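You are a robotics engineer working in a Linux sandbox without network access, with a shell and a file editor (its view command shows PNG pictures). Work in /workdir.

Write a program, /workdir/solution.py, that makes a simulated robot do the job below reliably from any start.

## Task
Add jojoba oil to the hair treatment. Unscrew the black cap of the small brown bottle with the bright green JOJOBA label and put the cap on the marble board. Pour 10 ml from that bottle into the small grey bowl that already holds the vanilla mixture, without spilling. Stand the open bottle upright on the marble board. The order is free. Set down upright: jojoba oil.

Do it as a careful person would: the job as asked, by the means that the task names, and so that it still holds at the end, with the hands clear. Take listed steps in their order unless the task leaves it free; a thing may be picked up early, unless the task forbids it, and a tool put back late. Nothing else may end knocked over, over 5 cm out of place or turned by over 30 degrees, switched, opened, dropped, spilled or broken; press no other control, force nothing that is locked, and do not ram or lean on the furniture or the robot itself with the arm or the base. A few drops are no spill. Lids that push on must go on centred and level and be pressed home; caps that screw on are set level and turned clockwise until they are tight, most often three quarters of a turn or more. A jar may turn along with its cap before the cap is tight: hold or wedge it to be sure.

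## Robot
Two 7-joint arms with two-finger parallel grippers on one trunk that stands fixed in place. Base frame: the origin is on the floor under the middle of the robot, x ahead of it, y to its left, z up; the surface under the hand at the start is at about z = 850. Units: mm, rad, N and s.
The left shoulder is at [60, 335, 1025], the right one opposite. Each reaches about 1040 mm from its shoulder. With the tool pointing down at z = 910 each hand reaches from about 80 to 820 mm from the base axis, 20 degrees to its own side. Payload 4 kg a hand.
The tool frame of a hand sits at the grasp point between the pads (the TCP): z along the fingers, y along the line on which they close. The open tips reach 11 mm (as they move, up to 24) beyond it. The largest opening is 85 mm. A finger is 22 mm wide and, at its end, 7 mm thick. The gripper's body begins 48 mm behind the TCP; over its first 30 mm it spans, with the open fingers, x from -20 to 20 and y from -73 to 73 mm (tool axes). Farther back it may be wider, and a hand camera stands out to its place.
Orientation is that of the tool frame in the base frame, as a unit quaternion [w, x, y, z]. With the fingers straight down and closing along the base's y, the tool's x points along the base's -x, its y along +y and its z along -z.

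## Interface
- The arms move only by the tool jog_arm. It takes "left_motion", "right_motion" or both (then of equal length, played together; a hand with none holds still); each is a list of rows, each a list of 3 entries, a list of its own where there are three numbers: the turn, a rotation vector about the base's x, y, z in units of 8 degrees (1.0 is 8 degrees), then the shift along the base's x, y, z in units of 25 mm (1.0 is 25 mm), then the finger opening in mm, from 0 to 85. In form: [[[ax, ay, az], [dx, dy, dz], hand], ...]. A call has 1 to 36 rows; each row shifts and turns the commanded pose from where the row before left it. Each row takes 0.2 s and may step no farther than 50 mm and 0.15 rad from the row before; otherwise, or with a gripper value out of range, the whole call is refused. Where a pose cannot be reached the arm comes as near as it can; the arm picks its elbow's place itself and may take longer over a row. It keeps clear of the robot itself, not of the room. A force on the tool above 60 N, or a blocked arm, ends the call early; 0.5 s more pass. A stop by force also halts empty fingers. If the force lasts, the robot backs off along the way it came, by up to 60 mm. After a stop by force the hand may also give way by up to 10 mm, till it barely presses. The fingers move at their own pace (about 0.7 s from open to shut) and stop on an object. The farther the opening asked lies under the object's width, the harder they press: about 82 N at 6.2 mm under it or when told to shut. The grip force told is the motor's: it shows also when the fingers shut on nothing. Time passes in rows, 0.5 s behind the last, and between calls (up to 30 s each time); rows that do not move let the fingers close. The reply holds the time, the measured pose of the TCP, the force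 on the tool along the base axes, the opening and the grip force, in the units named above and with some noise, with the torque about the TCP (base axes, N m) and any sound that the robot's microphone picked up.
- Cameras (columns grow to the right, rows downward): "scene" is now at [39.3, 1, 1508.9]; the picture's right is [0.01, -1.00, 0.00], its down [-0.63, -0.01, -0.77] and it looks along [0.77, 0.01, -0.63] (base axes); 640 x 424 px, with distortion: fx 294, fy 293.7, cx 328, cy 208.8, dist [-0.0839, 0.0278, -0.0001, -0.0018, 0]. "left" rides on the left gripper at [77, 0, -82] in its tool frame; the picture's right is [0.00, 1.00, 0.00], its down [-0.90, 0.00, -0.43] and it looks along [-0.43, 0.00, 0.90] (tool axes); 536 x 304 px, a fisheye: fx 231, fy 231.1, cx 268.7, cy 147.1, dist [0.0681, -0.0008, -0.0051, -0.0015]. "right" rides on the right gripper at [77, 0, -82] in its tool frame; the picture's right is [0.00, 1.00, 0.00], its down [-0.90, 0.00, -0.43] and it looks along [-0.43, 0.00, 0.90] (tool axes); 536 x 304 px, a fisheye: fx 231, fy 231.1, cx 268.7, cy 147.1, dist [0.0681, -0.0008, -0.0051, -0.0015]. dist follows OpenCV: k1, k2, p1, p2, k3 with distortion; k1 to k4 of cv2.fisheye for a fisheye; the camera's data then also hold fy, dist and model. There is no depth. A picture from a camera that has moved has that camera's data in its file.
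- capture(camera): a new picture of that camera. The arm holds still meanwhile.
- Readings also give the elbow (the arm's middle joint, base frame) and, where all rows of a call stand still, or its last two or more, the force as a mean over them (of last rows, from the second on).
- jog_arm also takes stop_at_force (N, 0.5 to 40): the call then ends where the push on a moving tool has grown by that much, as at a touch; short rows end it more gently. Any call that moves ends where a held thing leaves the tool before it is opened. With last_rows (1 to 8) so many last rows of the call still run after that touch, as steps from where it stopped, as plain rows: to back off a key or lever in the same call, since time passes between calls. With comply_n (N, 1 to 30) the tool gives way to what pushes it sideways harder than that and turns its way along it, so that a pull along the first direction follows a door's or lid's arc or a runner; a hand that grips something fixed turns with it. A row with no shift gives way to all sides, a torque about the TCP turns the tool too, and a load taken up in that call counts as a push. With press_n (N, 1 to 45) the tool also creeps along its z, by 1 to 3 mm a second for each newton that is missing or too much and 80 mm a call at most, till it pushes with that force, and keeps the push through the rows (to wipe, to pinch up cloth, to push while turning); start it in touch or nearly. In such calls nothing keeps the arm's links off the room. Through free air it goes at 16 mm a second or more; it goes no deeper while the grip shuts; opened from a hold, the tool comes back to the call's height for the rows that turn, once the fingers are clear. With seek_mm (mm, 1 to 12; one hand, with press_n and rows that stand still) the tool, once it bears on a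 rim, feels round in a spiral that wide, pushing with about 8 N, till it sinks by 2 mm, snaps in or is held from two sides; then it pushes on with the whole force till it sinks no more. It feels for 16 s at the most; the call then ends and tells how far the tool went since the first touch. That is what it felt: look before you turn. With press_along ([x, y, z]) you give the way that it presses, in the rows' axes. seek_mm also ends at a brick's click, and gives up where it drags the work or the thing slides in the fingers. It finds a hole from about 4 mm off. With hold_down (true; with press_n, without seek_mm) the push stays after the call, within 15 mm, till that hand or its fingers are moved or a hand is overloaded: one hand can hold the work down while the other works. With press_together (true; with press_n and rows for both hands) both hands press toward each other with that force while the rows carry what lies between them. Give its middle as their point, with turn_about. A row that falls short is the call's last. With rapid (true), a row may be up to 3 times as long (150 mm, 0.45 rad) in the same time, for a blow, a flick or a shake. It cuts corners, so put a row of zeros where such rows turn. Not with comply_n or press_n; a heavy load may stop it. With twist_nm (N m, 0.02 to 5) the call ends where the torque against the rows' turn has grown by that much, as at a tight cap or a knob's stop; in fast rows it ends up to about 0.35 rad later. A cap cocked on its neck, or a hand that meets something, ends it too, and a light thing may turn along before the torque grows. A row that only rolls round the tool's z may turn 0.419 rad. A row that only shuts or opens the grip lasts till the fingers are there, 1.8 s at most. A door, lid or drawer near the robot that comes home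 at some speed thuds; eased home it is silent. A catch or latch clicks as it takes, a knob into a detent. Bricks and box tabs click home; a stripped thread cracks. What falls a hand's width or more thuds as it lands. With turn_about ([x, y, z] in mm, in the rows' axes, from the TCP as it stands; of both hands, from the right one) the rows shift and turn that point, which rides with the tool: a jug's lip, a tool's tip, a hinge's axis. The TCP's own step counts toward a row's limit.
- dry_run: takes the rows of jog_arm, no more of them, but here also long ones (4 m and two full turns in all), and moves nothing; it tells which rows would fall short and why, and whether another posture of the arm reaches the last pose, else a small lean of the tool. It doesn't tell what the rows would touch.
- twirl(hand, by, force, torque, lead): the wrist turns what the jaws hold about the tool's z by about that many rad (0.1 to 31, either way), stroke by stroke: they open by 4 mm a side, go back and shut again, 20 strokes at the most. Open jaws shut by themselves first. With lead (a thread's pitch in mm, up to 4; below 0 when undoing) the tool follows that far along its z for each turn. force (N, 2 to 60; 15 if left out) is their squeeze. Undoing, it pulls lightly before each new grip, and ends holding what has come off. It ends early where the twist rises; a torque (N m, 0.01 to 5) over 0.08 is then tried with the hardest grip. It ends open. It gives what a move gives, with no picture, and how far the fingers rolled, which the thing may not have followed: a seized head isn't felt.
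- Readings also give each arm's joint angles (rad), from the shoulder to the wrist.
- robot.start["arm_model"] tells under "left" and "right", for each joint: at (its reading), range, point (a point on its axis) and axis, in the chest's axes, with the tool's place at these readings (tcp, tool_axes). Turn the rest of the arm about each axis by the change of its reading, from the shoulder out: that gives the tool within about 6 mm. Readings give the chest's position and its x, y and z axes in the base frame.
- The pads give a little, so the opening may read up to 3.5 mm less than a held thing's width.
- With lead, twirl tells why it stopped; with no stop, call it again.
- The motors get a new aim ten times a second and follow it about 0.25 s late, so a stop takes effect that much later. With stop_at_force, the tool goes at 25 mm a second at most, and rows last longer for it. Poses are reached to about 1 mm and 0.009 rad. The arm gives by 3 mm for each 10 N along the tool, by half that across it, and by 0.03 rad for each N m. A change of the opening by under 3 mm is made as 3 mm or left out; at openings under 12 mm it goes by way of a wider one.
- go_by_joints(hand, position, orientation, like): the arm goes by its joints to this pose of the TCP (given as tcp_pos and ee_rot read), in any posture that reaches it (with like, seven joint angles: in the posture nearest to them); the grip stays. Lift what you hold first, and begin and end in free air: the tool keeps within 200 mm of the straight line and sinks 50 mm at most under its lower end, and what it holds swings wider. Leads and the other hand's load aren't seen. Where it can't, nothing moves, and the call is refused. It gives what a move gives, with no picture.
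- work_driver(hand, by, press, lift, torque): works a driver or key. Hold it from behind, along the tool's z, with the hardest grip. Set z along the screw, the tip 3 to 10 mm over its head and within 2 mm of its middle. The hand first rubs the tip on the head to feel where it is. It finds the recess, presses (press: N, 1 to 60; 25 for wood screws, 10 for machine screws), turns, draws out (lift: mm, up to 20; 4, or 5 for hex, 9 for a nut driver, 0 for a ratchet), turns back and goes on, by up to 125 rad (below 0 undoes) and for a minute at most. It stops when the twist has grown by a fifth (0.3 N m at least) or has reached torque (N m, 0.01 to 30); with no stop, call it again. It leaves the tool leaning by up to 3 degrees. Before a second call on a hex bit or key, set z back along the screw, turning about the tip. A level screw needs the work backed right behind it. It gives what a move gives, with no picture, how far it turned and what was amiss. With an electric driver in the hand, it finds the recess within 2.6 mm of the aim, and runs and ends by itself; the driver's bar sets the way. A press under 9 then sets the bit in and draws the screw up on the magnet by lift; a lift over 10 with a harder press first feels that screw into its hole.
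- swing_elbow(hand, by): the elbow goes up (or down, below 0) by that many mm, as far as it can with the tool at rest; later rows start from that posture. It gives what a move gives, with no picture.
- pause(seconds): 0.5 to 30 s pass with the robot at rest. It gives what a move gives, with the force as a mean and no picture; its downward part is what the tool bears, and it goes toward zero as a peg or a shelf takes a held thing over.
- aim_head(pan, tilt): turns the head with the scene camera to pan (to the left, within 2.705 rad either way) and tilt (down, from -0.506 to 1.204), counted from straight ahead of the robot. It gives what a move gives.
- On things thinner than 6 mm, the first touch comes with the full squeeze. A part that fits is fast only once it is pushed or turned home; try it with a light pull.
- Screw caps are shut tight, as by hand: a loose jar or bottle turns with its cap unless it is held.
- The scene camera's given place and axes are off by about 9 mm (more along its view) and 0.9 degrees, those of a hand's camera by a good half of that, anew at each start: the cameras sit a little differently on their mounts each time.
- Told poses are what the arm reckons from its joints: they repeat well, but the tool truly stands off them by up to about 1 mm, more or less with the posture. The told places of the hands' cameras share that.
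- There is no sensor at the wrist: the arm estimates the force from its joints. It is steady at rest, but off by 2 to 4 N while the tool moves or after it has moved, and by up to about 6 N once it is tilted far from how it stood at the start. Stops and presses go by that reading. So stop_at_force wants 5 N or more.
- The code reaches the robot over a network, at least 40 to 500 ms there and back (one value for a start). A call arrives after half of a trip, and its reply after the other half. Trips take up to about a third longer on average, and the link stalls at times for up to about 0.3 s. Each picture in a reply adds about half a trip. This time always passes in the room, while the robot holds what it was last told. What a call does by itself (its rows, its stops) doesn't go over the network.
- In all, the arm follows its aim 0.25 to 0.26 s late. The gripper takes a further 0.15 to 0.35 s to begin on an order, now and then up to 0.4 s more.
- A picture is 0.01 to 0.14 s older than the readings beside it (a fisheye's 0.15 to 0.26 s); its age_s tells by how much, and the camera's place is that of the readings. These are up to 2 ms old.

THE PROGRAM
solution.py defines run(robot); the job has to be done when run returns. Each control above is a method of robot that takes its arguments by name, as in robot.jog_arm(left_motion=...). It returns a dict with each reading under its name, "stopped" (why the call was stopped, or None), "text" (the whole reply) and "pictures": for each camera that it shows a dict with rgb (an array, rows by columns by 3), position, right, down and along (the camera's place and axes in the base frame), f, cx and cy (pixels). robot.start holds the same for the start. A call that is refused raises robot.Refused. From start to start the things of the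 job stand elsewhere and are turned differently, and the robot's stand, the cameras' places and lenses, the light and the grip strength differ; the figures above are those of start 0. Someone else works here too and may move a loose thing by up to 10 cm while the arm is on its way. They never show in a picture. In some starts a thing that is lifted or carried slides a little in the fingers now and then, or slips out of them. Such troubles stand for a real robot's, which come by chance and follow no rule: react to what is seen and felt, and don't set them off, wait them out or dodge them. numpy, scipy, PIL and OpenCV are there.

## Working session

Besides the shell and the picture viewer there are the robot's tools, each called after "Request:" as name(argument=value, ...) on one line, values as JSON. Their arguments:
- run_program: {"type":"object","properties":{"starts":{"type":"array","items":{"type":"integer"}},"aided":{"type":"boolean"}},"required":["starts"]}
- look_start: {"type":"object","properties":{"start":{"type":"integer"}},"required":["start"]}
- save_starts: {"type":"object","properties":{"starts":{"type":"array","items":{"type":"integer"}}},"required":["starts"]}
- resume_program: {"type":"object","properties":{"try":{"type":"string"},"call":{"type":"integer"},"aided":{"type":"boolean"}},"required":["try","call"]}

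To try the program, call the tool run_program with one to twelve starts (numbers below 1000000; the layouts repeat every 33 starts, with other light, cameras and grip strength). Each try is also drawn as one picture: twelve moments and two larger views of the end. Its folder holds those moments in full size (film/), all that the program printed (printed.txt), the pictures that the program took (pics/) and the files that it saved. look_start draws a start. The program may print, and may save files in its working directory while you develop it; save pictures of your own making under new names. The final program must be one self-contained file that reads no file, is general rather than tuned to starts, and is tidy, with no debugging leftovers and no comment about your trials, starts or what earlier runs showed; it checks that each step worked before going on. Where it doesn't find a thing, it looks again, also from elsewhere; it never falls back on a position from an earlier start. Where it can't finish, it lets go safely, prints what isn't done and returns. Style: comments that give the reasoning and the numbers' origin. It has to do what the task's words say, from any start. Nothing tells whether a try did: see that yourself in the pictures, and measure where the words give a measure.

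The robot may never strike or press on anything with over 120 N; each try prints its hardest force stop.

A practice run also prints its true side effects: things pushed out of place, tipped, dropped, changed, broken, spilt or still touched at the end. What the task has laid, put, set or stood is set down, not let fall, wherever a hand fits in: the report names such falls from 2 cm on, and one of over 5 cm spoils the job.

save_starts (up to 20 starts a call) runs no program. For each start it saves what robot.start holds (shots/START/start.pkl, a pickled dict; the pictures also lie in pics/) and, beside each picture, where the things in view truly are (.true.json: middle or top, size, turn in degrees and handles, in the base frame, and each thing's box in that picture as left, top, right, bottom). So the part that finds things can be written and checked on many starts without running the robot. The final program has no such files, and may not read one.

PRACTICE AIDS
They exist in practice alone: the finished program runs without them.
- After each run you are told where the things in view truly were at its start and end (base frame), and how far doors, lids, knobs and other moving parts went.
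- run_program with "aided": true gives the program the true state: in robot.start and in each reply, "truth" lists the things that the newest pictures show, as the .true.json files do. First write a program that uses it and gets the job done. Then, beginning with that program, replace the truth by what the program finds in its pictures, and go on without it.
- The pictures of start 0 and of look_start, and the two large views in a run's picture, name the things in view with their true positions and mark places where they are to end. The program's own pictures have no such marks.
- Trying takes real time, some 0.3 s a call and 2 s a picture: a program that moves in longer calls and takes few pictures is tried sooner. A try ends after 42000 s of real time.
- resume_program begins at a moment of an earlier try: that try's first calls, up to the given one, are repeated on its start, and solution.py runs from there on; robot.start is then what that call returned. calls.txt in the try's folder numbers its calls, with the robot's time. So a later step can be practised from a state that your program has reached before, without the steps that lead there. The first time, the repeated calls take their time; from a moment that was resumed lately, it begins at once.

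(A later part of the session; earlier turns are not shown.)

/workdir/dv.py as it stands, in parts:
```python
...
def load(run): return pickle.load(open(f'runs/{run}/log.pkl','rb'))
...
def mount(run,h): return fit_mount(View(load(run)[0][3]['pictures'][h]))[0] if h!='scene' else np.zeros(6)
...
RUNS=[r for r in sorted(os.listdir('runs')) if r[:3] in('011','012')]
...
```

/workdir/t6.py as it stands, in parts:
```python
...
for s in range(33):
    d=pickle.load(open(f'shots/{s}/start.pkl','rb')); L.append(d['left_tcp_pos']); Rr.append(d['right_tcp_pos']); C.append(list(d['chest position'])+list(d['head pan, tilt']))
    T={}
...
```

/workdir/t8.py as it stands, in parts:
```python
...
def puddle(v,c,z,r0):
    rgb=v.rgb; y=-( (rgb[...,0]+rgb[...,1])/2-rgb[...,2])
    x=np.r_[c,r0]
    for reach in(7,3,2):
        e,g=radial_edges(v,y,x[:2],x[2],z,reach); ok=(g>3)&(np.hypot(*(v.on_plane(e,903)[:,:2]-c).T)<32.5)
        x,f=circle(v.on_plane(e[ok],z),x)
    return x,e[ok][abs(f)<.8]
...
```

View /workdir/tmp/m.png

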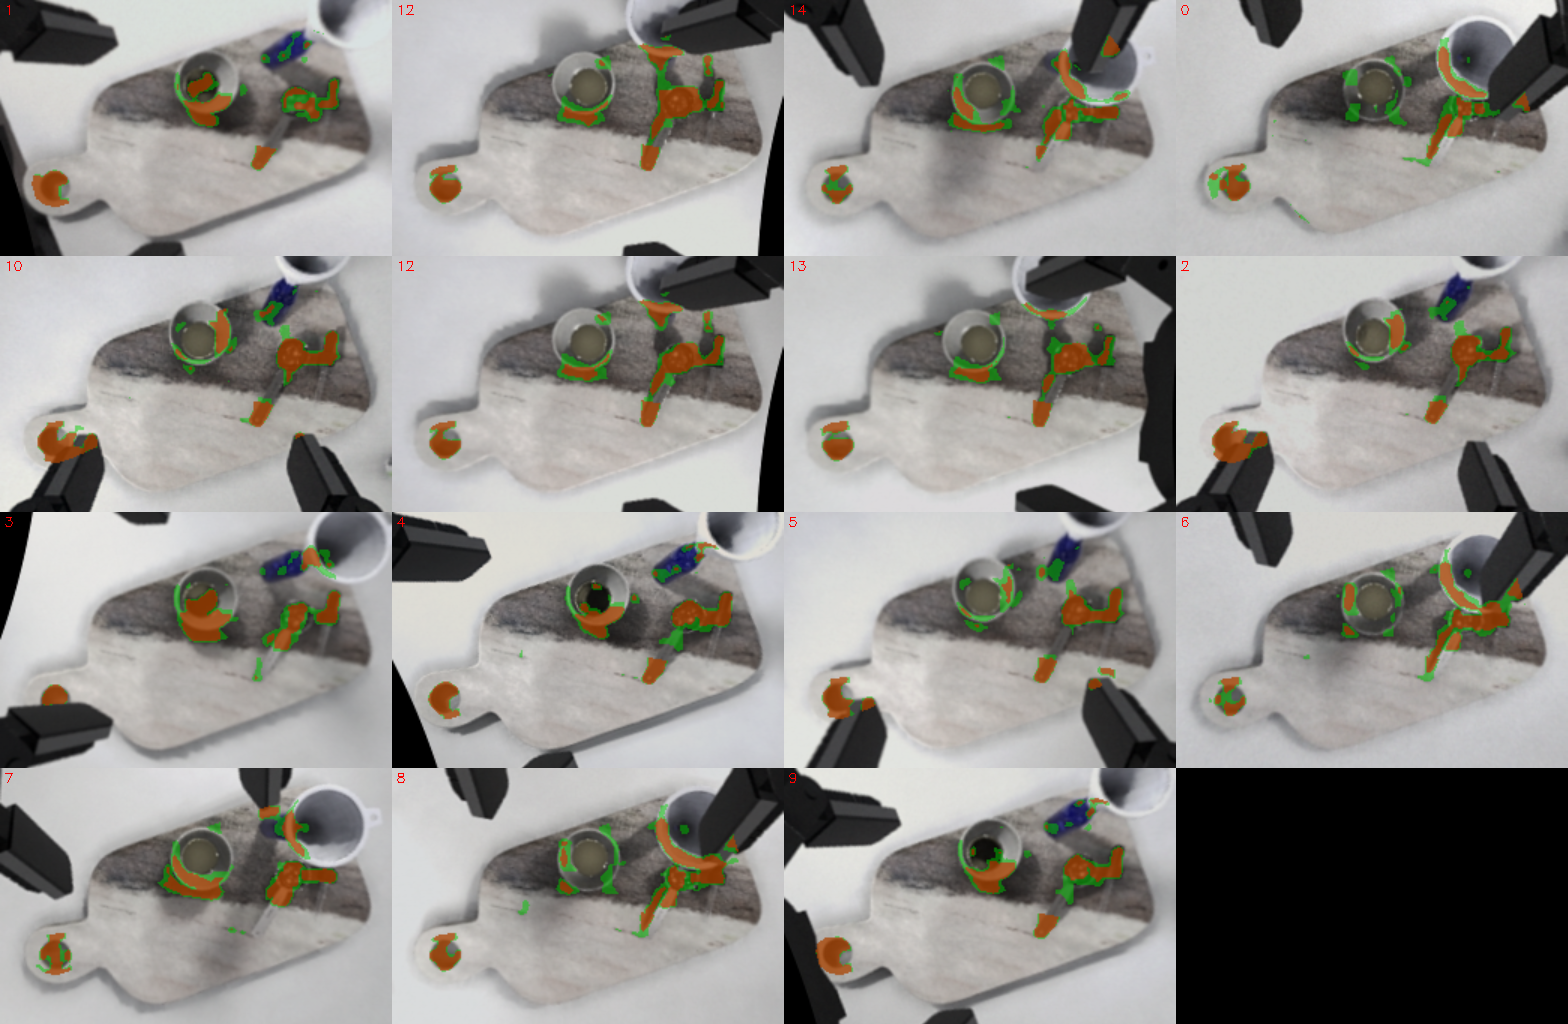

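```bash
cd /workdir; cat > t29.py <<'E'
from dv import *
texts={}
for run in RUNS:
    o=[]
    for i,(n,tag,k,r) in enumerate(load(run)):
        if r.get('stopped'): texts.setdefault(r['stopped'][:22],r['stopped'][:200])
        if 'stop_at_force' in k:
            h='left' if 'left_motion' in k else 'right'; w,x,y,z=r[h+'_ee_rot']; R=Rotation.from_quat([x,y,z,w]).as_matrix(); p=np.array(r[h+'_tcp_pos'])
            low=(p+25*R[:,2])[2]-11.3*np.hypot(*R[:2,2]) if h=='left' else p[2]-34-8*np.sin(np.radians(20))
            o.append(f"{h[0]} {low-868:.1f} w{r[h+'_gripper_width']} F{r[h+'_wrist_force'][2]:.0f} {bool(r['stopped'])} lean{np.degrees(np.arccos(-R[2,2])):.0f}")
        if n=='twirl' and 'come off' in (r['stopped'] or ''): o.append(f"off w{r['left_gripper_width']} z{r['left_tcp_pos'][2]}")
    print(run[9:],' | '.join(o))
for t in texts.values(): print(t)
E
python t29.py; cat t10.py | head -40
```

```text
1 off w22.8 z954.4 | l -0.8 w22.8 F3 True lean10 | r -0.2 w31.5 F0 True lean70
12 off w22.8 z955.7 | l -0.7 w22.8 F6 False lean20
14 off w22.8 z954.6 | l -0.6 w22.4 F6 False lean40 | r -0.9 w31.5 F5 False lean70
0 off w22.8 z955.0 | l -0.6 w22.8 F5 False lean28 | r 0.1 w31.6 F6 True lean70
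10 off w22.8 z954.5 | l -1.2 w22.8 F5 False lean28 | r -0.4 w32.9 F4 True lean70
12 off w22.8 z956.5 | l -0.4 w17.6 F2 True lean20 | r 0.2 w31.6 F-0 True lean70
13 off w22.8 z954.5 | l -1.4 w22.8 F-0 True lean10
2 off w22.8 z955.3 | l -1.8 w22.8 F4 True lean20 | r -0.3 w32.0 F4 True lean70
3 off w22.9 z954.7 | l -0.7 w22.9 F3 True lean20 | r 1.3 w31.5 F-4 True lean70
4 off w22.9 z953.6 | l -1.1 w22.9 F4 False lean20 | r 0.3 w32.5 F1 True lean70
5 off w22.8 z955.3 | l -0.8 w22.8 F4 False lean10 | r -0.0 w32.8 F-1 True lean70
6 off w22.7 z955.0 | l -1.3 w22.3 F5 False lean28 | r -0.6 w32.0 F6 False lean71
7 off w22.8 z953.3 | l -0.8 w22.8 F6 False lean20 | r 0.1 w32.7 F2 True lean70
8 off w22.8 z954.6 | l -0.9 w22.8 F6 False lean20 | r 0.9 w32.4 F1 True lean70
9 off w22.8 z955.0 | l -1.2 w22.4 F7 False lean10
it has come off its thread and is still held
stopped in row 14 (left hand): the force on the tool changed by as much as was asked; the commanded pose now lies on the row's line, as far along as the tool got
stopped in row 18 (right hand): the force on the tool changed by as much as was asked; the commanded pose now lies on the row's line, as far along as the tool got
stopped in row 9 (right hand): the held thing left the tool; the commanded pose is now the measured one
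stopped in row 17 (right hand): the force on the tool changed by as much as was asked; the commanded pose now lies on the row's line, as far along as the tool got
stopped in row 3 (left hand): the held thing left the tool; the commanded pose is now the measured one
stopped in row 14 (right hand): the force on the tool changed by as much as was asked; the commanded pose now lies on the row's line, as far along as the tool got
stopped in row 16 (right hand): the force on the tool changed by as much as was asked; the commanded pose now lies on the row's line, as far along as the tool got
stopped in row 7 (left hand): the arm was blocked (hand on the other arm); the commanded pose is now the measured one
stopped in row 4 (left hand): the arm was blocked (hand on the other arm); the commanded pose is now the measured one
stopped in row 5 (right hand): the force on the tool passed its limit at 74 N (the readings are from after the stop) (hand on the other arm); the commanded pose is now the measured one
import pickle,json,time,sys
exec(open('solution.py').read())
class Fake:
    def __init__(s,n): s.start=pickle.load(open(f'shots/{n}/start.pkl','rb'))
for n in (0,6,8,12,13,14,16,17,23,27,29,31,32):
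    for c in ['scene','left','right']: _note({'truth':json.load(open(f'shots/{n}/pics/000_{c}.true.json'))['things']})
    j=Job(Fake(n)); j.board=find_board(0); yaw=TRUTH['marble board']['yaw']; j.bowl=(j.board.centre+j.board.axes@[4.2,-53.4,0])[:2]; j.funnel=(j.board.centre+j.board.axes@[101.1,-91.4,0])[:2]; j.bottle=find_bottle(0)
    t=time.time(); c=j.cap_places(); t1=time.time()-t
    j.cap=c[0][1]; t=time.time(); p=j.pours(); t2=time.time()-t; t=time.time(); b=j.bottle_places(); t3=time.time()-t
    j.left.aim=(j.bottle+130*UP,facing(-40,90)); r1=j.route(j.left,shifted(c[0][2],30*UP),np.vstack([hand_points(23), CAP_POINTS]),j.obstacles()[:3]+[bottle_at(j.bottle)],0)
    j.right.aim=j.holding(j.bottle,10); r2=j.route(j.right,p[0].pose(0),j.held_points(),j.obstacles(),60)
    j.right.aim=p[0].pose(0); r3=j.route(j.right,shifted(j.holding(*b[0][1:3]),40*UP),j.held_points(),j.obstacles(),10)
    print([r and (round(r[0][0][2]),round(r[1][0][2])) for r in (r1,r2,r3)],end=' ')
    loc=lambda q:((q-j.board.centre)@j.board.axes)[:2].round()
    print(n,'yaw',yaw,'cap',len(c),loc(c[0][1]),round(np.degrees(np.arcsin(-c[0][2][1][2,2]))),'| pour',len(p),p and (round(p[0].heading),p[0].side,int(p[0].heights[0]),round(p[0].room)),'| put',len(b),loc(b[0][1]),round(b[0][2]),round(b[0][3]),np.round([t1,t2,t3],1))
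print(p[0].heights)
```

```bash
cd /workdir; cat > t30.py <<'E'
from dv import *
for run in RUNS:
    L=load(run)
    for i,(n,tag,k,r) in enumerate(L):
        if 'other arm' in (r.get('stopped') or ''): print(run,i,n,tag,list(k),r['stopped'][:60],r['left_tcp_pos'],r['right_tcp_pos'])
        if 'stop_at_force' in k and run in('012_start0','012_start6'):
            h='left' if 'left_motion' in k else 'right'; prev=[x[3] for x in L[:i] if h+'_tcp_pos' in x[3]][-1]
            print(run,h,prev[h+'_tcp_pos'],prev[h+'_wrist_force'],'->',r[h+'_tcp_pos'],r[h+'_wrist_force'],'cmd dz',25*sum(x[1][2] for x in k[h+'_motion']),'then',L[i+1][3][h+'_tcp_pos'],L[i+1][3][h+'_wrist_force'])
E
python t30.py
```

```text
012_start0 left [785.0, -76.2, 903.1] [-0.6, -3.2, -0.3] -> [785.0, -76.1, 894.8] [-2.8, -2.2, 4.7] cmd dz -14.000000000000002 then [785.0, -76.1, 894.6] [-1.1, -3.1, -1.1]
012_start0 right [858.7, -84.6, 916.1] [-0.5, 1.1, 2.7] -> [858.9, -84.1, 904.8] [-0.8, 1.2, 5.7] cmd dz -18.0 then [858.9, -84.2, 904.7] [-1.0, 1.5, 4.9]
012_start6 left [806.2, -28.1, 903.6] [-1.4, -1.9, 0.4] -> [806.4, -28.7, 894.1] [-2.8, -1.9, 5.4] cmd dz -14.000000000000002 then [806.4, -28.7, 894.0] [-1.5, -2.6, 0.8]
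012_start6 right [871.6, -16.0, 916.8] [2.9, 0.7, 1.9] -> [871.5, -15.5, 904.1] [1.3, 0.6, 6.5] cmd dz -18.0 then [871.4, -15.6, 903.9] [3.2, 1.5, 1.4]
012_start9 45 jog_arm pour:494 ['right_motion'] stopped in row 14 (left hand): the arm was blocked (hand on  [586.8, -229.3, 1052.9] [639.9, -159.3, 961.4]
012_start9 49 jog_arm pour:494 ['right_motion'] stopped in row 7 (left hand): the arm was blocked (hand on t [598.8, -271.3, 1075.7] [641.3, -197.7, 976.4]
012_start9 53 jog_arm pour:494 ['right_motion'] stopped in row 4 (left hand): the arm was blocked (hand on t [591.5, -298.1, 1116.9] [626.8, -217.5, 1014.2]
012_start9 462 jog_arm  ['right_motion'] stopped in row 5 (right hand): the force on the tool passed  [561.6, -300.0, 1156.0] [594.0, -241.1, 1040.7]
```

```bash
cd /workdir; python - <<'E'
from dv import *
L=load('012_start6')
for i,(n,tag,k,r) in enumerate(L):
    if 'stop_at_force' in k:
        h='left' if 'left_motion' in k else 'right'
        print([l for l in r['text'].split('\n') if not l.startswith(('left','right','chest','head'))], [x[3].get(h+'_tcp_pos') for x in L[i:i+4]], [np.round(25*np.sum([y[1] for y in x[2].get(h+'_motion',[[0,[0,0,0]]])],0),1) for x in L[i:i+4]])
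E
```

```text
['clock: 106.8'] [[806.4, -28.7, 894.1], [806.4, -28.7, 894.0], [781.3, -15.3, 948.5], [734.6, 7.1, 1044.6]] [array([  0.,   0., -14.]), array([0., 0., 0.]), array([-25.3,  12.3,  59. ]), array([-46.4,  22.6,  97.1])]
['clock: 185.0'] [[871.5, -15.5, 904.1], [871.4, -15.6, 903.9], [824.2, -33.6, 929.2], [823.8, -32.3, 1059.5]] [array([  0.,   0., -18.]), array([0., 0., 0.]), array([-46.5, -18.3,  30. ]), array([  0.,   0., 130.])]
```

```bash
cd /workdir; mkdir -p old; cp -r src old/src_stub; 
cat > src/a_head.py <<'E'
"""Add 10 ml of jojoba oil to the hair treatment.

The right hand takes the bottle from the side and keeps it until it stands on the board. The left hand unscrews the
cap from above and lays it on the board. The right hand's camera sees both the bottle's mouth and the bowl, so the
dose is set by tilting on from where the oil starts to run, and checked by the size of the puddle.

Lengths are in mm and angles in degrees. A pose is (place, axes), in the base frame. The things' shapes were measured
in calibrated pictures; their places are found anew each time.
"""
import itertools

import cv2
import numpy as np
from scipy import ndimage, signal
from scipy.optimize import least_squares
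from scipy.spatial.transform import Rotation

UP = np.array([0.0, 0.0, 1.0])
SHOULDER = {"left": np.array([60.0, 335, 1025]), "right": np.array([60.0, -335, 1025])}

# Heights of the table, the board's top, the bowl's rim and the rim of the funnel that stands in a blue bottle.
TABLE, BOARD, RIM, FUNNEL_TOP = 850.0, 868.0, 904.0, 1000.0
# The jojoba bottle, from its foot: the mouth's height and inner radius, and the height of the cap's top.
MOUTH, LIP_RADIUS, CAP_TOP = 82.0, 7.0, 85.0
# The board in its own frame: the corners of its dark and its white half, and the hole in its handle (x, y, radius).
DARK_HALF = np.array([(222, 36), (228, 20), (224, -20), (197, -112), (180, -135), (155, -143), (130, -142),
                      (-100, -65), (-128, -47), (-140, -22)], float)
WHITE_HALF = np.array([(-146, 32), (-205, 43), (-223, 55), (-230, 75), (-222, 100), (-205, 114), (-185, 116),
                       (-160, 108), (-128, 95), (-102, 128), (-82, 140), (-55, 144), (-30, 139), (100, 96), (195, 60)])
BOARD_OUTLINE, BOARD_HOLE = np.vstack([DARK_HALF, WHITE_HALF]), (-189, 78, 20)

DOSE = 10.0
# What runs out for each further degree of tilt, and the puddle for a given amount added (ml, radius, height).
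# Both were weighed on the kitchen scale, at 0.9 g to the ml.
ML_PER_DEGREE = 1.1
PUDDLES = np.array([(0, 20.9, 876.5), (2.2, 22.9, 878.0), (5.5, 24.9, 879.8), (8.3, 26.7, 881.1), (11.1, 27.9, 882.3),
                    (14.4, 29.0, 883.6), (19, 30.0, 885.3)])


class Trouble(Exception):
    """A step did not work out; the job goes on from whatever state that has left."""


# ---------------------------------------------------------------------------------------------------------- geometry

def level(heading):
    return np.array([np.cos(np.radians(heading)), np.sin(np.radians(heading)), 0.0])


def bearing(vector):
    return np.degrees(np.arctan2(vector[1], vector[0]))


def apart(a, b):
    """The level distance between places."""
    return np.linalg.norm((a - b)[..., :2], axis=-1)


def at_height(place, height):
    return np.array([place[0], place[1], height], float)


def turned(axis, degrees):
    return Rotation.from_rotvec(np.radians(degrees) * np.asarray(axis, float)).as_matrix()


def facing(heading, pitch):
    """Tool axes with the fingers toward `heading`, `pitch` below level, closing level, the camera on top."""
    ahead, cos, sin = level(heading), np.cos(np.radians(pitch)), np.sin(np.radians(pitch))
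    x, z = ahead * sin + UP * cos, ahead * cos - UP * sin
    return np.c_[x, np.cross(z, x), z]


def shifted(pose, shift):
    return pose[0] + shift, pose[1]


def along(start, corners, step, turn):
    """Poses after `start` on straight lines through `corners`, at most `step` mm and `turn` degrees apart."""
    poses = []
    for a, b in zip([start, *corners], corners):
        shift, spin = b[0] - a[0], Rotation.from_matrix(b[1] @ a[1].T).as_rotvec()
        count = int(np.ceil(max(np.linalg.norm(shift) / step, np.degrees(np.linalg.norm(spin)) / turn, 1)))
        poses += [(a[0] + shift * part, Rotation.from_rotvec(spin * part).as_matrix() @ a[1])
                  for part in np.arange(1, count + 1) / count]
    return poses


def arc(radius, height, first, last, count):
    angles = np.radians(np.linspace(first, last, count))
    return np.c_[radius * np.cos(angles), radius * np.sin(angles), np.full(count, height)]


def circle(radius, height, count):
    return arc(radius, height, 0, 360, count + 1)[:-1]


def grid(centre, half, cell):
    """A level square of points around `centre`, as rows (y) by columns (x) by 3."""
    steps = cell * np.arange(-(half // cell), half // cell + 1)
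    return np.asarray(centre, float) + np.dstack([*np.meshgrid(steps, steps), np.zeros((len(steps),) * 2)])


def filled(polygon, size, cell):
    """The mask of a polygon on a square grid of `size` cells whose middle is the origin."""
    corners = np.round(polygon[:, :2] / cell + (size - 1) / 2).astype(np.int32)
    return cv2.fillPoly(np.zeros((size, size), np.uint8), [corners], 1) > 0
E
cat > src/b_view.py <<'E'


# ---------------------------------------------------------------------------------------------------------- pictures

# A hand's camera in its tool frame, from the robot's description.
CAMERA_AT = np.array([77.0, 0.0, -82.0])
CAMERA_AXES = np.array([[0, 1, 0], [-0.9026, 0, -0.4305], [-0.4305, 0, 0.9026]]).T


class View:
    """A picture with its camera."""

    def __init__(self, picture, mount=np.zeros(6)):
        rgb = picture["rgb"].astype(np.float32)
        # The brighter half of a picture is the white table; scaling it to 200 takes out exposure and colour cast.
        self.rgb = rgb * 200 / rgb[rgb.mean(2) >= np.median(rgb.mean(2))].mean(0)
        self.red, self.green, self.blue = np.moveaxis(self.rgb, 2, 0)
        self.grey = self.rgb.mean(2)
        self.light = np.log(self.grey + 20)  # Steps in it are the same in shadow; the 20 keeps the grain down.
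        self.focal = np.array([picture["f"], picture["fy"]])
        self.middle = np.array([picture["cx"], picture["cy"]])
        self.dist, self.fisheye = np.array(picture["dist"], float), picture["model"] == "fisheye"
        self.told = np.array(picture["position"], float), np.c_[picture["right"], picture["down"], picture["along"]]
        self.remount(mount)

    def remount(self, mount):
        """Correct the camera's told pose, given the motion by which the room seems to be off in its frame."""
        self.axes = self.told[1] @ Rotation.from_rotvec(-mount[3:]).as_matrix()
        self.place = self.told[0] - self.axes @ mount[:3]
        return self

    def project(self, points):
        # The lens polynomials are held level outside the field of view, where they would fold back into it.
        q, k = (np.asarray(points, float) - self.place) @ self.axes, self.dist
        if self.fisheye:
            off = np.maximum(np.hypot(q[..., 0], q[..., 1]), 1e-9)
            angle = np.arctan2(off, q[..., 2])
            gain = np.polyval([k[3], k[2], k[1], k[0], 1], np.minimum(angle, 1.5) ** 2) * angle / off
        else:
            q = q / np.maximum(q[..., 2:], 1e-3)
            gain = np.polyval([k[4], k[1], k[0], 1], np.minimum(q[..., 0] ** 2 + q[..., 1] ** 2, 4))
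        return q[..., :2] * gain[..., None] * self.focal + self.middle

    def on_plane(self, pixels, height):
        undistort = cv2.fisheye.undistortPoints if self.fisheye else cv2.undistortPoints
        flat = undistort(((pixels - self.middle) / self.focal).reshape(-1, 1, 2), np.eye(3), self.dist)[:, 0]
        rays = np.c_[flat, np.ones(len(flat))] @ self.axes.T
        return self.place + rays * (height - self.place[2]) / np.minimum(rays[:, 2:], -1e-3)

    def shows(self, pixels):
        """Which pixels lie in the picture; a fisheye's is black beyond 262 px from its middle."""
        height, width = self.grey.shape
        inside = ((pixels > 3) & (pixels < (width - 4, height - 4))).all(-1)
        return inside & (np.linalg.norm(pixels - self.middle, axis=-1) < (262 if self.fisheye else width))


def sample(layer, pixels):
    return ndimage.map_coordinates(layer, [pixels[..., 1], pixels[..., 0]], order=1, mode="nearest")


def motions(*ranges):
    """All combinations of the given values of a motion: shift x, y, z, then a rotation vector in rad."""
    return np.stack(np.meshgrid(*ranges, *[0.0] * (6 - len(ranges))), -1).reshape(-1, 6)


def moved(frame, motion):
    return frame[0] + frame[1] @ motion[:3], frame[1] @ Rotation.from_rotvec(motion[3:]).as_matrix()


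def fit_outline(view, frame, lines, guesses, spread):
    """The motion of `frame` that lays a thing's outline on the picture's edges, and the share of it that fits.

    `lines` holds (layer, points in `frame`); each line runs so that the layer is higher on its left in the picture.
    The best of `guesses` is refined; `spread` is how far each part of the motion may be expected to go.
    """
    points, cuts = np.vstack([line for _, line in lines]), np.cumsum([len(line) for _, line in lines])[:-1]

    def project(trials):
        local = points @ Rotation.from_rotvec(-trials[:, 3:]).as_matrix() + trials[:, None, :3]
        return view.project(frame[0] + local @ frame[1].T)

    def read(pixels):
        return np.hstack([sample(layer, part) for (layer, _), part in zip(lines, np.split(pixels, cuts, axis=1))])

    def misfit(trial):
        # Edges are good to about 0.4 px; the logarithm keeps wrong ones from pulling.
        across = ((project(trial[None])[0] - edges) * normals).sum(1)[sharp] / 0.4
        return np.r_[np.sign(across) * np.sqrt(np.log1p(across ** 2)), trial / spread]

    run = np.vstack([np.gradient(part, axis=0) for part in np.split(project(np.zeros((1, 6)))[0], cuts)])
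    normals = run[:, ::-1] * (1, -1) / np.linalg.norm(run, axis=1, keepdims=True)
    pixels = project(guesses)
    contrast = (read(pixels + 2 * normals) - read(pixels - 2 * normals)).clip(-60, 60).mean(1)
    motion = guesses[np.argmax(contrast - 0.3 * np.linalg.norm(guesses / spread, axis=1))]
    for reach in (4, 2):
        # Profiles across the lines in tenths of a pixel, with 2 px more at each end for the smoothing.
        pixels, steps = project(motion[None])[0], np.arange(-reach - 2, reach + 2.01, 0.1)
        profiles = read(pixels + steps[:, None, None] * normals)
        rise = 10 * ndimage.gaussian_filter1d(profiles, 7, axis=0, order=1)[20:-20]
        edges, sharp = pixels + steps[20 + rise.argmax(0), None] * normals, (rise.max(0) > 1.5) & view.shows(pixels)
        fit = least_squares(misfit, motion, x_scale=spread)
        motion = fit.x
    return motion, np.sum(abs(fit.fun[:-6]) < 1.3) / len(points)


def fit_mount(view):
    """How a hand's camera sits on its mount, from the outline of the wide open fingertips (tool frame)."""
    edges = [((-10.45, 42.6, -22.2), (-10.45, 42.6, 7.8), 12), ((-4.45, 42.6, 10.8), (6, 42.6, 10.8), 8),
             ((9, 44.1, 10.8), (9, 49.25, 10.8), 6), ((9, 50.75, 9.3), (9, 50.75, 6.3), 2)]
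    finger = [np.linspace(*edge) for edge in edges]
    both = finger + [line[::-1] * (1, -1, 1) for line in finger]
    lines = [(view.grey, (line - CAMERA_AT) @ CAMERA_AXES) for line in both]
    # The description has the mount off by about 5 mm and 0.008 rad; three times that is searched.
    guesses = motions(range(-15, 16), range(-15, 16), range(-20, 21, 2))
    return fit_outline(view.remount(np.zeros(6)), view.told, lines, guesses, np.repeat([20, 0.008], 3))


def slopes(plan, blur):
    """The gradient of a plan as complex numbers, x + iy."""
    down, across = np.gradient(ndimage.gaussian_filter(plan, blur))
    return across + 1j * down


def edge_field(views, cells, blur, faint):
    """For each view, the edges as they would lie on a level grid: of length 1 where well above `faint`."""
    for view in views:
        pixels = view.project(cells)
        slope = slopes(sample(view.light, pixels), blur)
        yield view.shows(pixels) * slope / np.hypot(abs(slope), faint)


def match(field, pattern):
    """How well an edge pattern fits at each cell, 1 at best."""
    return signal.correlate(field, pattern / abs(pattern).sum(), "same", "fft").real


def peak(scores, cells):
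    best = np.unravel_index(np.argmax(scores), scores.shape)
    return scores[best], cells[best]
E
cat > src/c_find.py <<'E'


# ---------------------------------------------------------------------------------------------------- finding things

def board_pattern(yaw, cell):
    """The board's edges from above. The white half counts little: shadows beside it are as strong as its outline."""
    size, axes = 4 * (2 * (260 // cell) + 1), turned(UP, yaw)[:2, :2]
    hole = circle(BOARD_HOLE[2], 0, 16)[:, :2] + BOARD_HOLE[:2]
    plan = sum(step * filled(polygon @ axes.T, size, cell / 4)
               for polygon, step in ((BOARD_OUTLINE, -0.15), (DARK_HALF, -0.85), (hole, -1.35)))
    return slopes(cv2.resize(plan, None, fx=0.25, fy=0.25, interpolation=cv2.INTER_AREA), 1)


def find_board(views):
    """Score, centre and turn of the board: roughly over all the table in reach, then finely."""
    centre, yaw, scores = np.array([650.0, 0, BOARD]), 0, []
    for half, cell, turns in ((900, 5, range(0, 360, 4)), (300, 2, np.arange(-3, 3.1, 0.75))):
        cells = grid(centre, half, cell)
        field = sum(edge_field(views, cells, 1, 0.05)) / len(views)
        fits = [(*peak(match(field, board_pattern(yaw + turn, cell)), cells), yaw + turn) for turn in turns]
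        score, centre, yaw = max(fits, key=lambda fit: fit[0])
        scores.append(score)
    return scores[0], centre, yaw


def ring_scores(views, cells, inner, outer):
    """How much of a level ring shows around each cell (1.5 mm cells).

    A rim is brighter than its ground here and darker there, so the edges' directions are doubled, which drops
    their sign. Straight edges then score nothing.
    """
    offsets = grid((0, 0, 0), outer + 3, 1.5) @ (1, 1j, 0)
    ring = np.clip(np.minimum(abs(offsets) - inner, outer - abs(offsets)) / 1.5 + 0.5, 0, 1)
    field = sum(edges ** 2 for edges in edge_field(views, cells, 0.5, 0.02)) / len(views)
    return match(field, ring * np.exp(2j * np.angle(offsets)))


def find_bowl(views, near, reach):
    """Score and place of the bowl, by its rim (radii 35 to 37.5 mm) and by being yellowish inside."""
    cells = grid(at_height(near, RIM - 1), reach + 45, 1.5)
    floor = [view.project(cells - 24 * UP) for view in views]
    yellow = [sample(np.minimum(view.red, view.green) - view.blue, pixels) > 4 for view, pixels in zip(views, floor)]
    filled_in = ndimage.uniform_filter(np.max(yellow, 0).astype(float), 21).clip(0, 0.25) * 4
    return peak(ring_scores(views, cells, 34, 38) * (0.6 + 0.4 * filled_in) * (apart(cells, near) <= reach), cells)


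def find_funnel(views, near, reach):
    """Score and place of the funnel, by its rim (radii 31 to 35 mm) and the blue bottle under it."""
    cells = grid(at_height(near, FUNNEL_TOP - 1), reach + 45, 1.5)
    blue = np.max([np.mean([sample((view.blue + 20) / (view.green + 20), view.project(cells - depth * UP)) > 1.3
                            for depth in (90, 105, 120)], 0) for view in views], 0)
    scores = 0.8 * ring_scores(views, cells, 31, 35.5) + 0.3 * ndimage.uniform_filter(blue, 13)
    return peak(scores * (apart(cells, near) <= reach), cells)


def spot_label(view, base):
    """Rough foot of the jojoba bottle on a surface at height `base`, from its green label; or None."""
    red, green, blue = (np.log(ndimage.gaussian_filter(layer, 0.7) + 20) for layer in (view.red, view.green, view.blue))
    mask = (green - (red + blue) / 2 > 0.17) & (green - red > 0.06)
    blobs, count = ndimage.label(ndimage.binary_dilation(mask, iterations=3))
    # The label shows 170 mm2 of green or more, the print on other labels up to 135.
    foot, largest = None, 150
    for blob in range(1, count + 1):
        pixels = np.argwhere(mask & (blobs == blob))[:, ::-1]
        front = view.on_plane(pixels.mean(0), base + 24)[0]
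        area = len(pixels) * (np.linalg.norm(front - view.place) / view.focal[0]) ** 2
        if area > largest and apart(front, SHOULDER["right"]) < 1100:
            foot, largest = at_height(front + 12 * level(bearing(front - view.place)), base), area
    return foot


def bottle_lines(view, capped):
    """The bottle's outline as seen along x from above: the far edge of its top, and the label's two near edges."""
    radius, top = (10.9, 85.2) if capped else (8.75, 81.6)
    label = view.green - view.red
    return [(view.blue, arc(radius, top, 90, -90, 19)), (label, arc(16.7, 3.9, 135, 225, 11)),
            (label, arc(16.7, 47, 220, 140, 11))]


def fit_standing(view, foot, capped):
    """The exact foot of the bottle that stands within 20 mm of `foot`; None if no upright bottle shows there."""
    frame = foot, turned(UP, bearing(foot - view.place))
    motion, share = fit_outline(view, frame, bottle_lines(view, capped), motions(range(-20, 21), range(-12, 13)),
                                np.array([50, 50, 1e-3, 1e-4, 1e-4, 1e-4]))
    return moved(frame, motion)[0] if share > 0.6 else None


def fit_held(view, frame):
    """The pose of the open bottle in the fingers, near `frame`. It can slide and pitch between the pads."""
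    middle = 34 * UP
    pivot, lines = shifted(frame, frame[1] @ middle), [(a, line - middle) for a, line in bottle_lines(view, False)]
    guesses = motions(range(-15, 16), 0, range(-15, 16, 3), 0, np.radians(np.arange(-15, 16, 1.5)))
    motion, share = fit_outline(view, pivot, lines, guesses, np.array([5, 1, 5, 0.01, 0.03, 1e-4]))
    place, axes = moved(pivot, motion)
    return (place - axes @ middle, axes) if share > 0.7 else None


def is_capped(view, foot):
    """Whether the neck is black; the bare glass is amber, with over 1.5 times as much red as blue."""
    pixels = view.project(foot + np.vstack([circle(5, height, 12) for height in (76, 79, 82)]))
    return np.median((sample(view.red, pixels) + 20) / (sample(view.blue, pixels) + 20)) < 1.3


def find_cap(view, near, reach, free):
    """The foot of the loose cap on the surface that `near` lies on, or None; `free` tells where it can be.

    It is a black patch 22 mm across whose ground is brighter on at least three sides, even on the dark marble.
    """
    cells = grid(near + 7.5 * UP, reach + 24, 2)
    pixels, radii = view.project(cells), apart(grid((0, 0, 0), 22, 2), 0)
    light = sample(view.light, pixels)
    core = ndimage.maximum_filter(light, footprint=radii <= 6)
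    ground = ndimage.percentile_filter(light, 25, footprint=abs(radii - 20) <= 1)
    possible = (core < np.log(55 + 20)) & view.shows(pixels) & (apart(cells, near) <= reach) & free(cells)
    scores = (ground - core) * possible
    score, best = peak(scores, cells)
    if score < 0.3:
        return None
    return at_height(cells[(scores > 0.7 * score) & (apart(cells, best) < 15)].mean(0), near[2])


def is_wet(view, bowl):
    """Whether oil has reached the bowl. It turns the pale mixture (blue 0.8 of red and green) amber (0.3)."""
    pixels = view.project(at_height(bowl, 878) + np.vstack([circle(radius, 0, 24) for radius in (6, 10, 14, 17)]))
    blueness = 2 * (sample(view.blue, pixels) + 3) / (sample(view.red + view.green, pixels) + 6)
    return np.mean(blueness < 0.5) > 0.25  # The rest may be glare.


def measure_oil(view, bowl):
    """The ml of oil in the bowl, from the size of the circle at which the puddle's yellow ends."""
    amounts = np.arange(0, 19, 0.2)
    puddles = np.c_[np.interp(amounts, PUDDLES[:, 0], PUDDLES[:, 1]), np.interp(amounts, PUDDLES[:, 0], PUDDLES[:, 2])]
    inner, outer = (np.array([circle(radius + off, height, 48) for radius, height in puddles]) for off in (-1, 1))
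    # The near wall hides a part of the edge. The rest is sought around each centre within 3 mm.
    seen = apart(view.on_plane(view.project(at_height(bowl, 0) + outer[len(amounts) // 2]), RIM), bowl) < 33
    centres = grid(at_height(bowl, 0), 3, 0.5).reshape(-1, 1, 1, 3)
    yellow = (view.red + view.green) / 2 - view.blue
    step = sample(yellow, view.project(centres + inner[:, seen])) - sample(yellow, view.project(centres + outer[:, seen]))
    return amounts[step.clip(-20, 20).mean(2).max(0).argmax()]
E
cat > src/d_shape.py <<'E'


# ------------------------------------------------------------------------------------------------------ keeping clear

def block(xs, ys, zs, step=12):
    sides = [np.linspace(a, b, int(np.ceil(abs(b - a) / step)) + 1) for a, b in (xs, ys, zs)]
    return np.stack(np.meshgrid(*sides), -1).reshape(-1, 3)


def tube(radius, low, high, step):
    heights = np.linspace(low, high, int(np.ceil((high - low) / step)) + 1)
    return np.vstack([circle(radius, height, max(8, int(2 * np.pi * radius / step))) for height in heights])


def hand_points(opening):
    """Points on the fingers, their links, the palm, the wrist and the camera, in the tool frame."""
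    tip, pad = np.interp(opening, [0, 33, 60, 85], [24, 23, 19, 11]), opening / 2
    link = np.linspace((0, pad + 30, tip - 45), (0, 67, np.interp(opening, [33, 85], [-75, -92])), 6)
    finger = np.vstack([block((-11, 11), (pad, pad + 8), (tip - 38, tip), 8),
                        block((-11, 11), (pad + 13, pad + 13), (tip - 38, tip - 6), 8),
                        link, link + (15, 0, 0), link - (15, 0, 0)])
    return np.vstack([finger, finger * (1, -1, 1), block((-20, 20), (-42, 42), (-100, -48), 20),
                      tube(37, -255, -103, 18), tube(50, -350, -270, 25), block((-55, -55), (-16, 16), (-119, -83)),
                      block((62, 96), (-15, 15), (-116, -85), 17), block((50, 79), (-46, 46), (-165, -143), 23)])


BOTTLE_POINTS = np.vstack([tube(17, 0, 58, 8), tube(10, 68, MOUTH, 8)])
# The cap sits at the very fingertips, its open side 25 mm beyond the tool's point.
CAP_RADIUS, CAP_REACH = 11.3, 25
CAP_POINTS = tube(CAP_RADIUS, CAP_REACH - 15, CAP_REACH, 7)


def placed(poses, points):
    return np.vstack([place + points @ axes.T for place, axes in poses])


def gap(aside, above):
    """The least distance to a standing thing, of points that lie so far beside it and so far above its top."""
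    return np.where((aside > 0) & (above > 0), np.hypot(aside, above), np.maximum(aside, above)).min()


def clearance(poses, points, obstacles):
    cloud = placed(poses, points)
    return min(obstacle.gap(cloud) for obstacle in obstacles)


class Round:
    """A round thing, by its radius at some heights."""

    def __init__(self, centre, heights, radii):
        self.centre, self.heights, self.radii = centre, heights, radii

    def gap(self, points):
        aside = apart(points, self.centre) - np.interp(points[:, 2], self.heights, self.radii)
        return gap(aside, points[:, 2] - self.heights[-1])


def bowl_at(centre):
    return Round(centre, (BOARD, RIM), (30, 38))


def funnel_at(centre):
    return Round(centre, (950, FUNNEL_TOP), (16, 38))


def bottle_at(foot):
    return Round(foot, foot[2] + np.array([56, 68, CAP_TOP]), (17, 12, 12))


def cap_at(foot):
    return Round(foot, (foot[2], foot[2] + 15), (12, 12))


class Board:
    """The marble board, with maps of how far each point is from its edge and from the low things on it."""
    CELL, HALF = 2, 320

    def __init__(self, centre, yaw, view):
        self.centre, self.axes = centre, turned(UP, yaw)
        self.cells = centre + grid((0, 0, 0), self.HALF, self.CELL) @ self.axes.T
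        outline, dark = (filled(polygon, len(self.cells), self.CELL) for polygon in (BOARD_OUTLINE, DARK_HALF))
        hole = apart(self.cells, centre + self.axes @ at_height(BOARD_HOLE, 0)) < BOARD_HOLE[2]
        self.from_edge = self.distance_to(~outline | hole)
        # A spoon or a dropper is a feature narrower than 22 mm, which the marble's broad shades and shadows are not.
        # The thresholds lie just over the grain of each half.
        plan = ndimage.gaussian_filter(sample(view.light, view.project(self.cells)), 1)
        busy = ndimage.gaussian_filter(ndimage.grey_closing(plan, 11) - ndimage.grey_opening(plan, 11), 1)
        clutter = (busy > np.where(self.distance_to(dark) < 10, 0.32, 0.125)) & (self.from_edge > 12)
        self.from_clutter = self.distance_to(clutter | hole)

    def distance_to(self, region):
        return ndimage.distance_transform_edt(~region) * self.CELL

    def read(self, layer, points):
        return sample(layer, (((np.atleast_2d(points) - self.centre) @ self.axes)[..., :2] + self.HALF) / self.CELL)

    def margin(self, place):
        """How far inside the edge a place lies; 0 off the board."""
        return self.read(self.from_edge, place)[0]

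    def gap(self, points):
        return gap(self.read(self.from_clutter, points), points[:, 2] - (BOARD + 26))  # The spoon is 21 mm high.

    def spots(self):
        """Places 12 mm apart with room for the bottle, and how safe each is.

        A bright handle can vanish against the white marble, so distance from clutter counts up to 80 mm.
        """
        cells, edge, clutter = (layer[::6, ::6] for layer in (self.cells, self.from_edge, self.from_clutter))
        free = np.minimum(edge, clutter) >= 25
        return zip(cells[free], np.minimum(edge[free], 45) + np.minimum(clutter[free], 80) / 2)
E
cat > src/e_arm.py <<'E'


# ------------------------------------------------------------------------------------------------------------ an arm

# Postures with the elbow high and the wrist far from its stops while the hand's camera is on top.
POSTURE = {"left": [0.0, 0.1, 0.0, 1.4, 0.0, 1.4, 0.95], "right": [1.1, 0.4, -0.1, 1.8, -1.3, -0.9, 0.8]}
# The wrist joint lies 310 mm behind the tool's point and can be 250 to 725 mm from the shoulder (arm model).
WRIST_BEHIND, WRIST_NEAREST, WRIST_FARTHEST = 310, 250, 725


class Arm:
    def __init__(self, robot, side):
        self.robot, self.side, self.reply = robot, side, robot.start
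        self.aim, self.opening = self.pose(), 85.0  # What was last commanded; rows are steps from there.
        self.load = None  # The width of what the fingers hold.
        self.mount, self.mount_share = fit_mount(View(robot.start["pictures"][side]))

    @property
    def holds(self):
        return self.load is not None

    @property
    def width(self):
        return self.reply[self.side + "_gripper_width"]

    def pose(self):
        w, x, y, z = self.reply[self.side + "_ee_rot"]
        return np.array(self.reply[self.side + "_tcp_pos"], float), Rotation.from_quat([x, y, z, w]).as_matrix()

    def look(self):
        view = View(self.robot.capture(camera=self.side)["pictures"][self.side])
        if self.width > 84 and self.mount_share < 0.85:  # The fingers had a dark ground so far.
            self.mount, self.mount_share = max(fit_mount(view), (self.mount, self.mount_share), key=lambda fit: fit[1])
        return view.remount(self.mount)

    def wrist(self, pose):
        return pose[0] - WRIST_BEHIND * pose[1][:, 2] - SHOULDER[self.side]

    def reaches(self, poses):
        """A quick estimate for planning; can_follow asks the robot."""
        return all(WRIST_NEAREST < np.linalg.norm(self.wrist(pose)) < WRIST_FARTHEST for pose in poses)

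    def drawn_in(self, pose):
        """The pose, moved level toward the shoulder as far as it takes to reach it."""
        wrist = self.wrist(pose)
        room = np.sqrt(max((WRIST_FARTHEST - 1) ** 2 - wrist[2] ** 2, 0))
        return shifted(pose, min(room - apart(wrist, 0), 0) * level(bearing(wrist)))

    def rows(self, poses, step, turn):
        stations = [self.aim, *along(self.aim, poses, step, turn)]
        return [[(Rotation.from_matrix(b[1] @ a[1].T).as_rotvec(degrees=True) / 8).tolist(),
                 ((b[0] - a[0]) / 25).tolist(), float(self.opening)] for a, b in zip(stations, stations[1:])]

    def can_follow(self, poses):
        try:
            return "fall short" not in self.robot.dry_run(**{self.side + "_motion": self.rows(poses, 1000, 60)})["text"]
        except self.robot.Refused:
            return False

    def call(self, control, **arguments):
        """Give the robot an order that moves this arm; return why it stopped early, or an empty text."""
        try:
            self.reply = getattr(self.robot, control)(**arguments)
        except self.robot.Refused as refusal:
            raise Trouble(f"the {self.side} arm refused a move: {refusal}") from refusal
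        stopped = self.reply["stopped"] or ("out of reach" if "out of reach" in self.reply["text"] else "")
        # The fingers are always told to go at least 5 mm under their load's width, so they close in when it is gone.
        lost = self.holds and ("left the tool" in stopped or self.width < self.load - 3.5)
        if stopped or control != "jog_arm":
            self.aim = self.pose()
        if lost:
            self.aim, self.load = self.pose(), None
            raise Trouble(f"what the {self.side} hand held has slipped out")
        return stopped

    def go(self, *poses, step=25, turn=6, **options):
        """Move through `poses` in rows of 0.2 s and at most `step` mm and `turn` degrees."""
        rows = self.rows(poses, step, turn)
        for first in range(0, len(rows), 36):
            stopped = self.call("jog_arm", **{self.side + "_motion": rows[first:first + 36]}, **options)
            if "as much as was asked" in stopped:
                return
            if stopped:
                raise Trouble(f"the {self.side} arm {stopped}")
        self.aim = poses[-1]

    def grip(self, opening):
        self.load, self.opening = None, opening
        self.go(self.aim)

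    def swing_to(self, pose):
        """Go by the joints from one high pose to another, which also renews the arm's posture."""
        place, axes = self.drawn_in(pose)
        x, y, z, w = Rotation.from_matrix(axes).as_quat().tolist()
        stopped = self.call("go_by_joints", hand=self.side, position=place.tolist(), orientation=[w, x, y, z],
                            like=POSTURE[self.side])
        if stopped:
            raise Trouble(f"the {self.side} arm {stopped}")

    def touch_down(self, pose, slack):
        """Lower the load until it rests, which has to be within `slack` mm of the height of `pose`."""
        self.go(shifted(pose, (slack + 4) * UP), step=10)
        for _ in range(2):  # The estimated force can jump as a move begins, so an early stop is tried again.
            self.go(shifted(pose, -(slack + 6) * UP), step=1, stop_at_force=6)
            height = self.pose()[0][2] - pose[0][2]
            if abs(height) <= slack:
                return
        raise Trouble(f"the {self.side} hand's load came to rest {height:.0f} mm off the surface")
E
```

```text
(no output)
```

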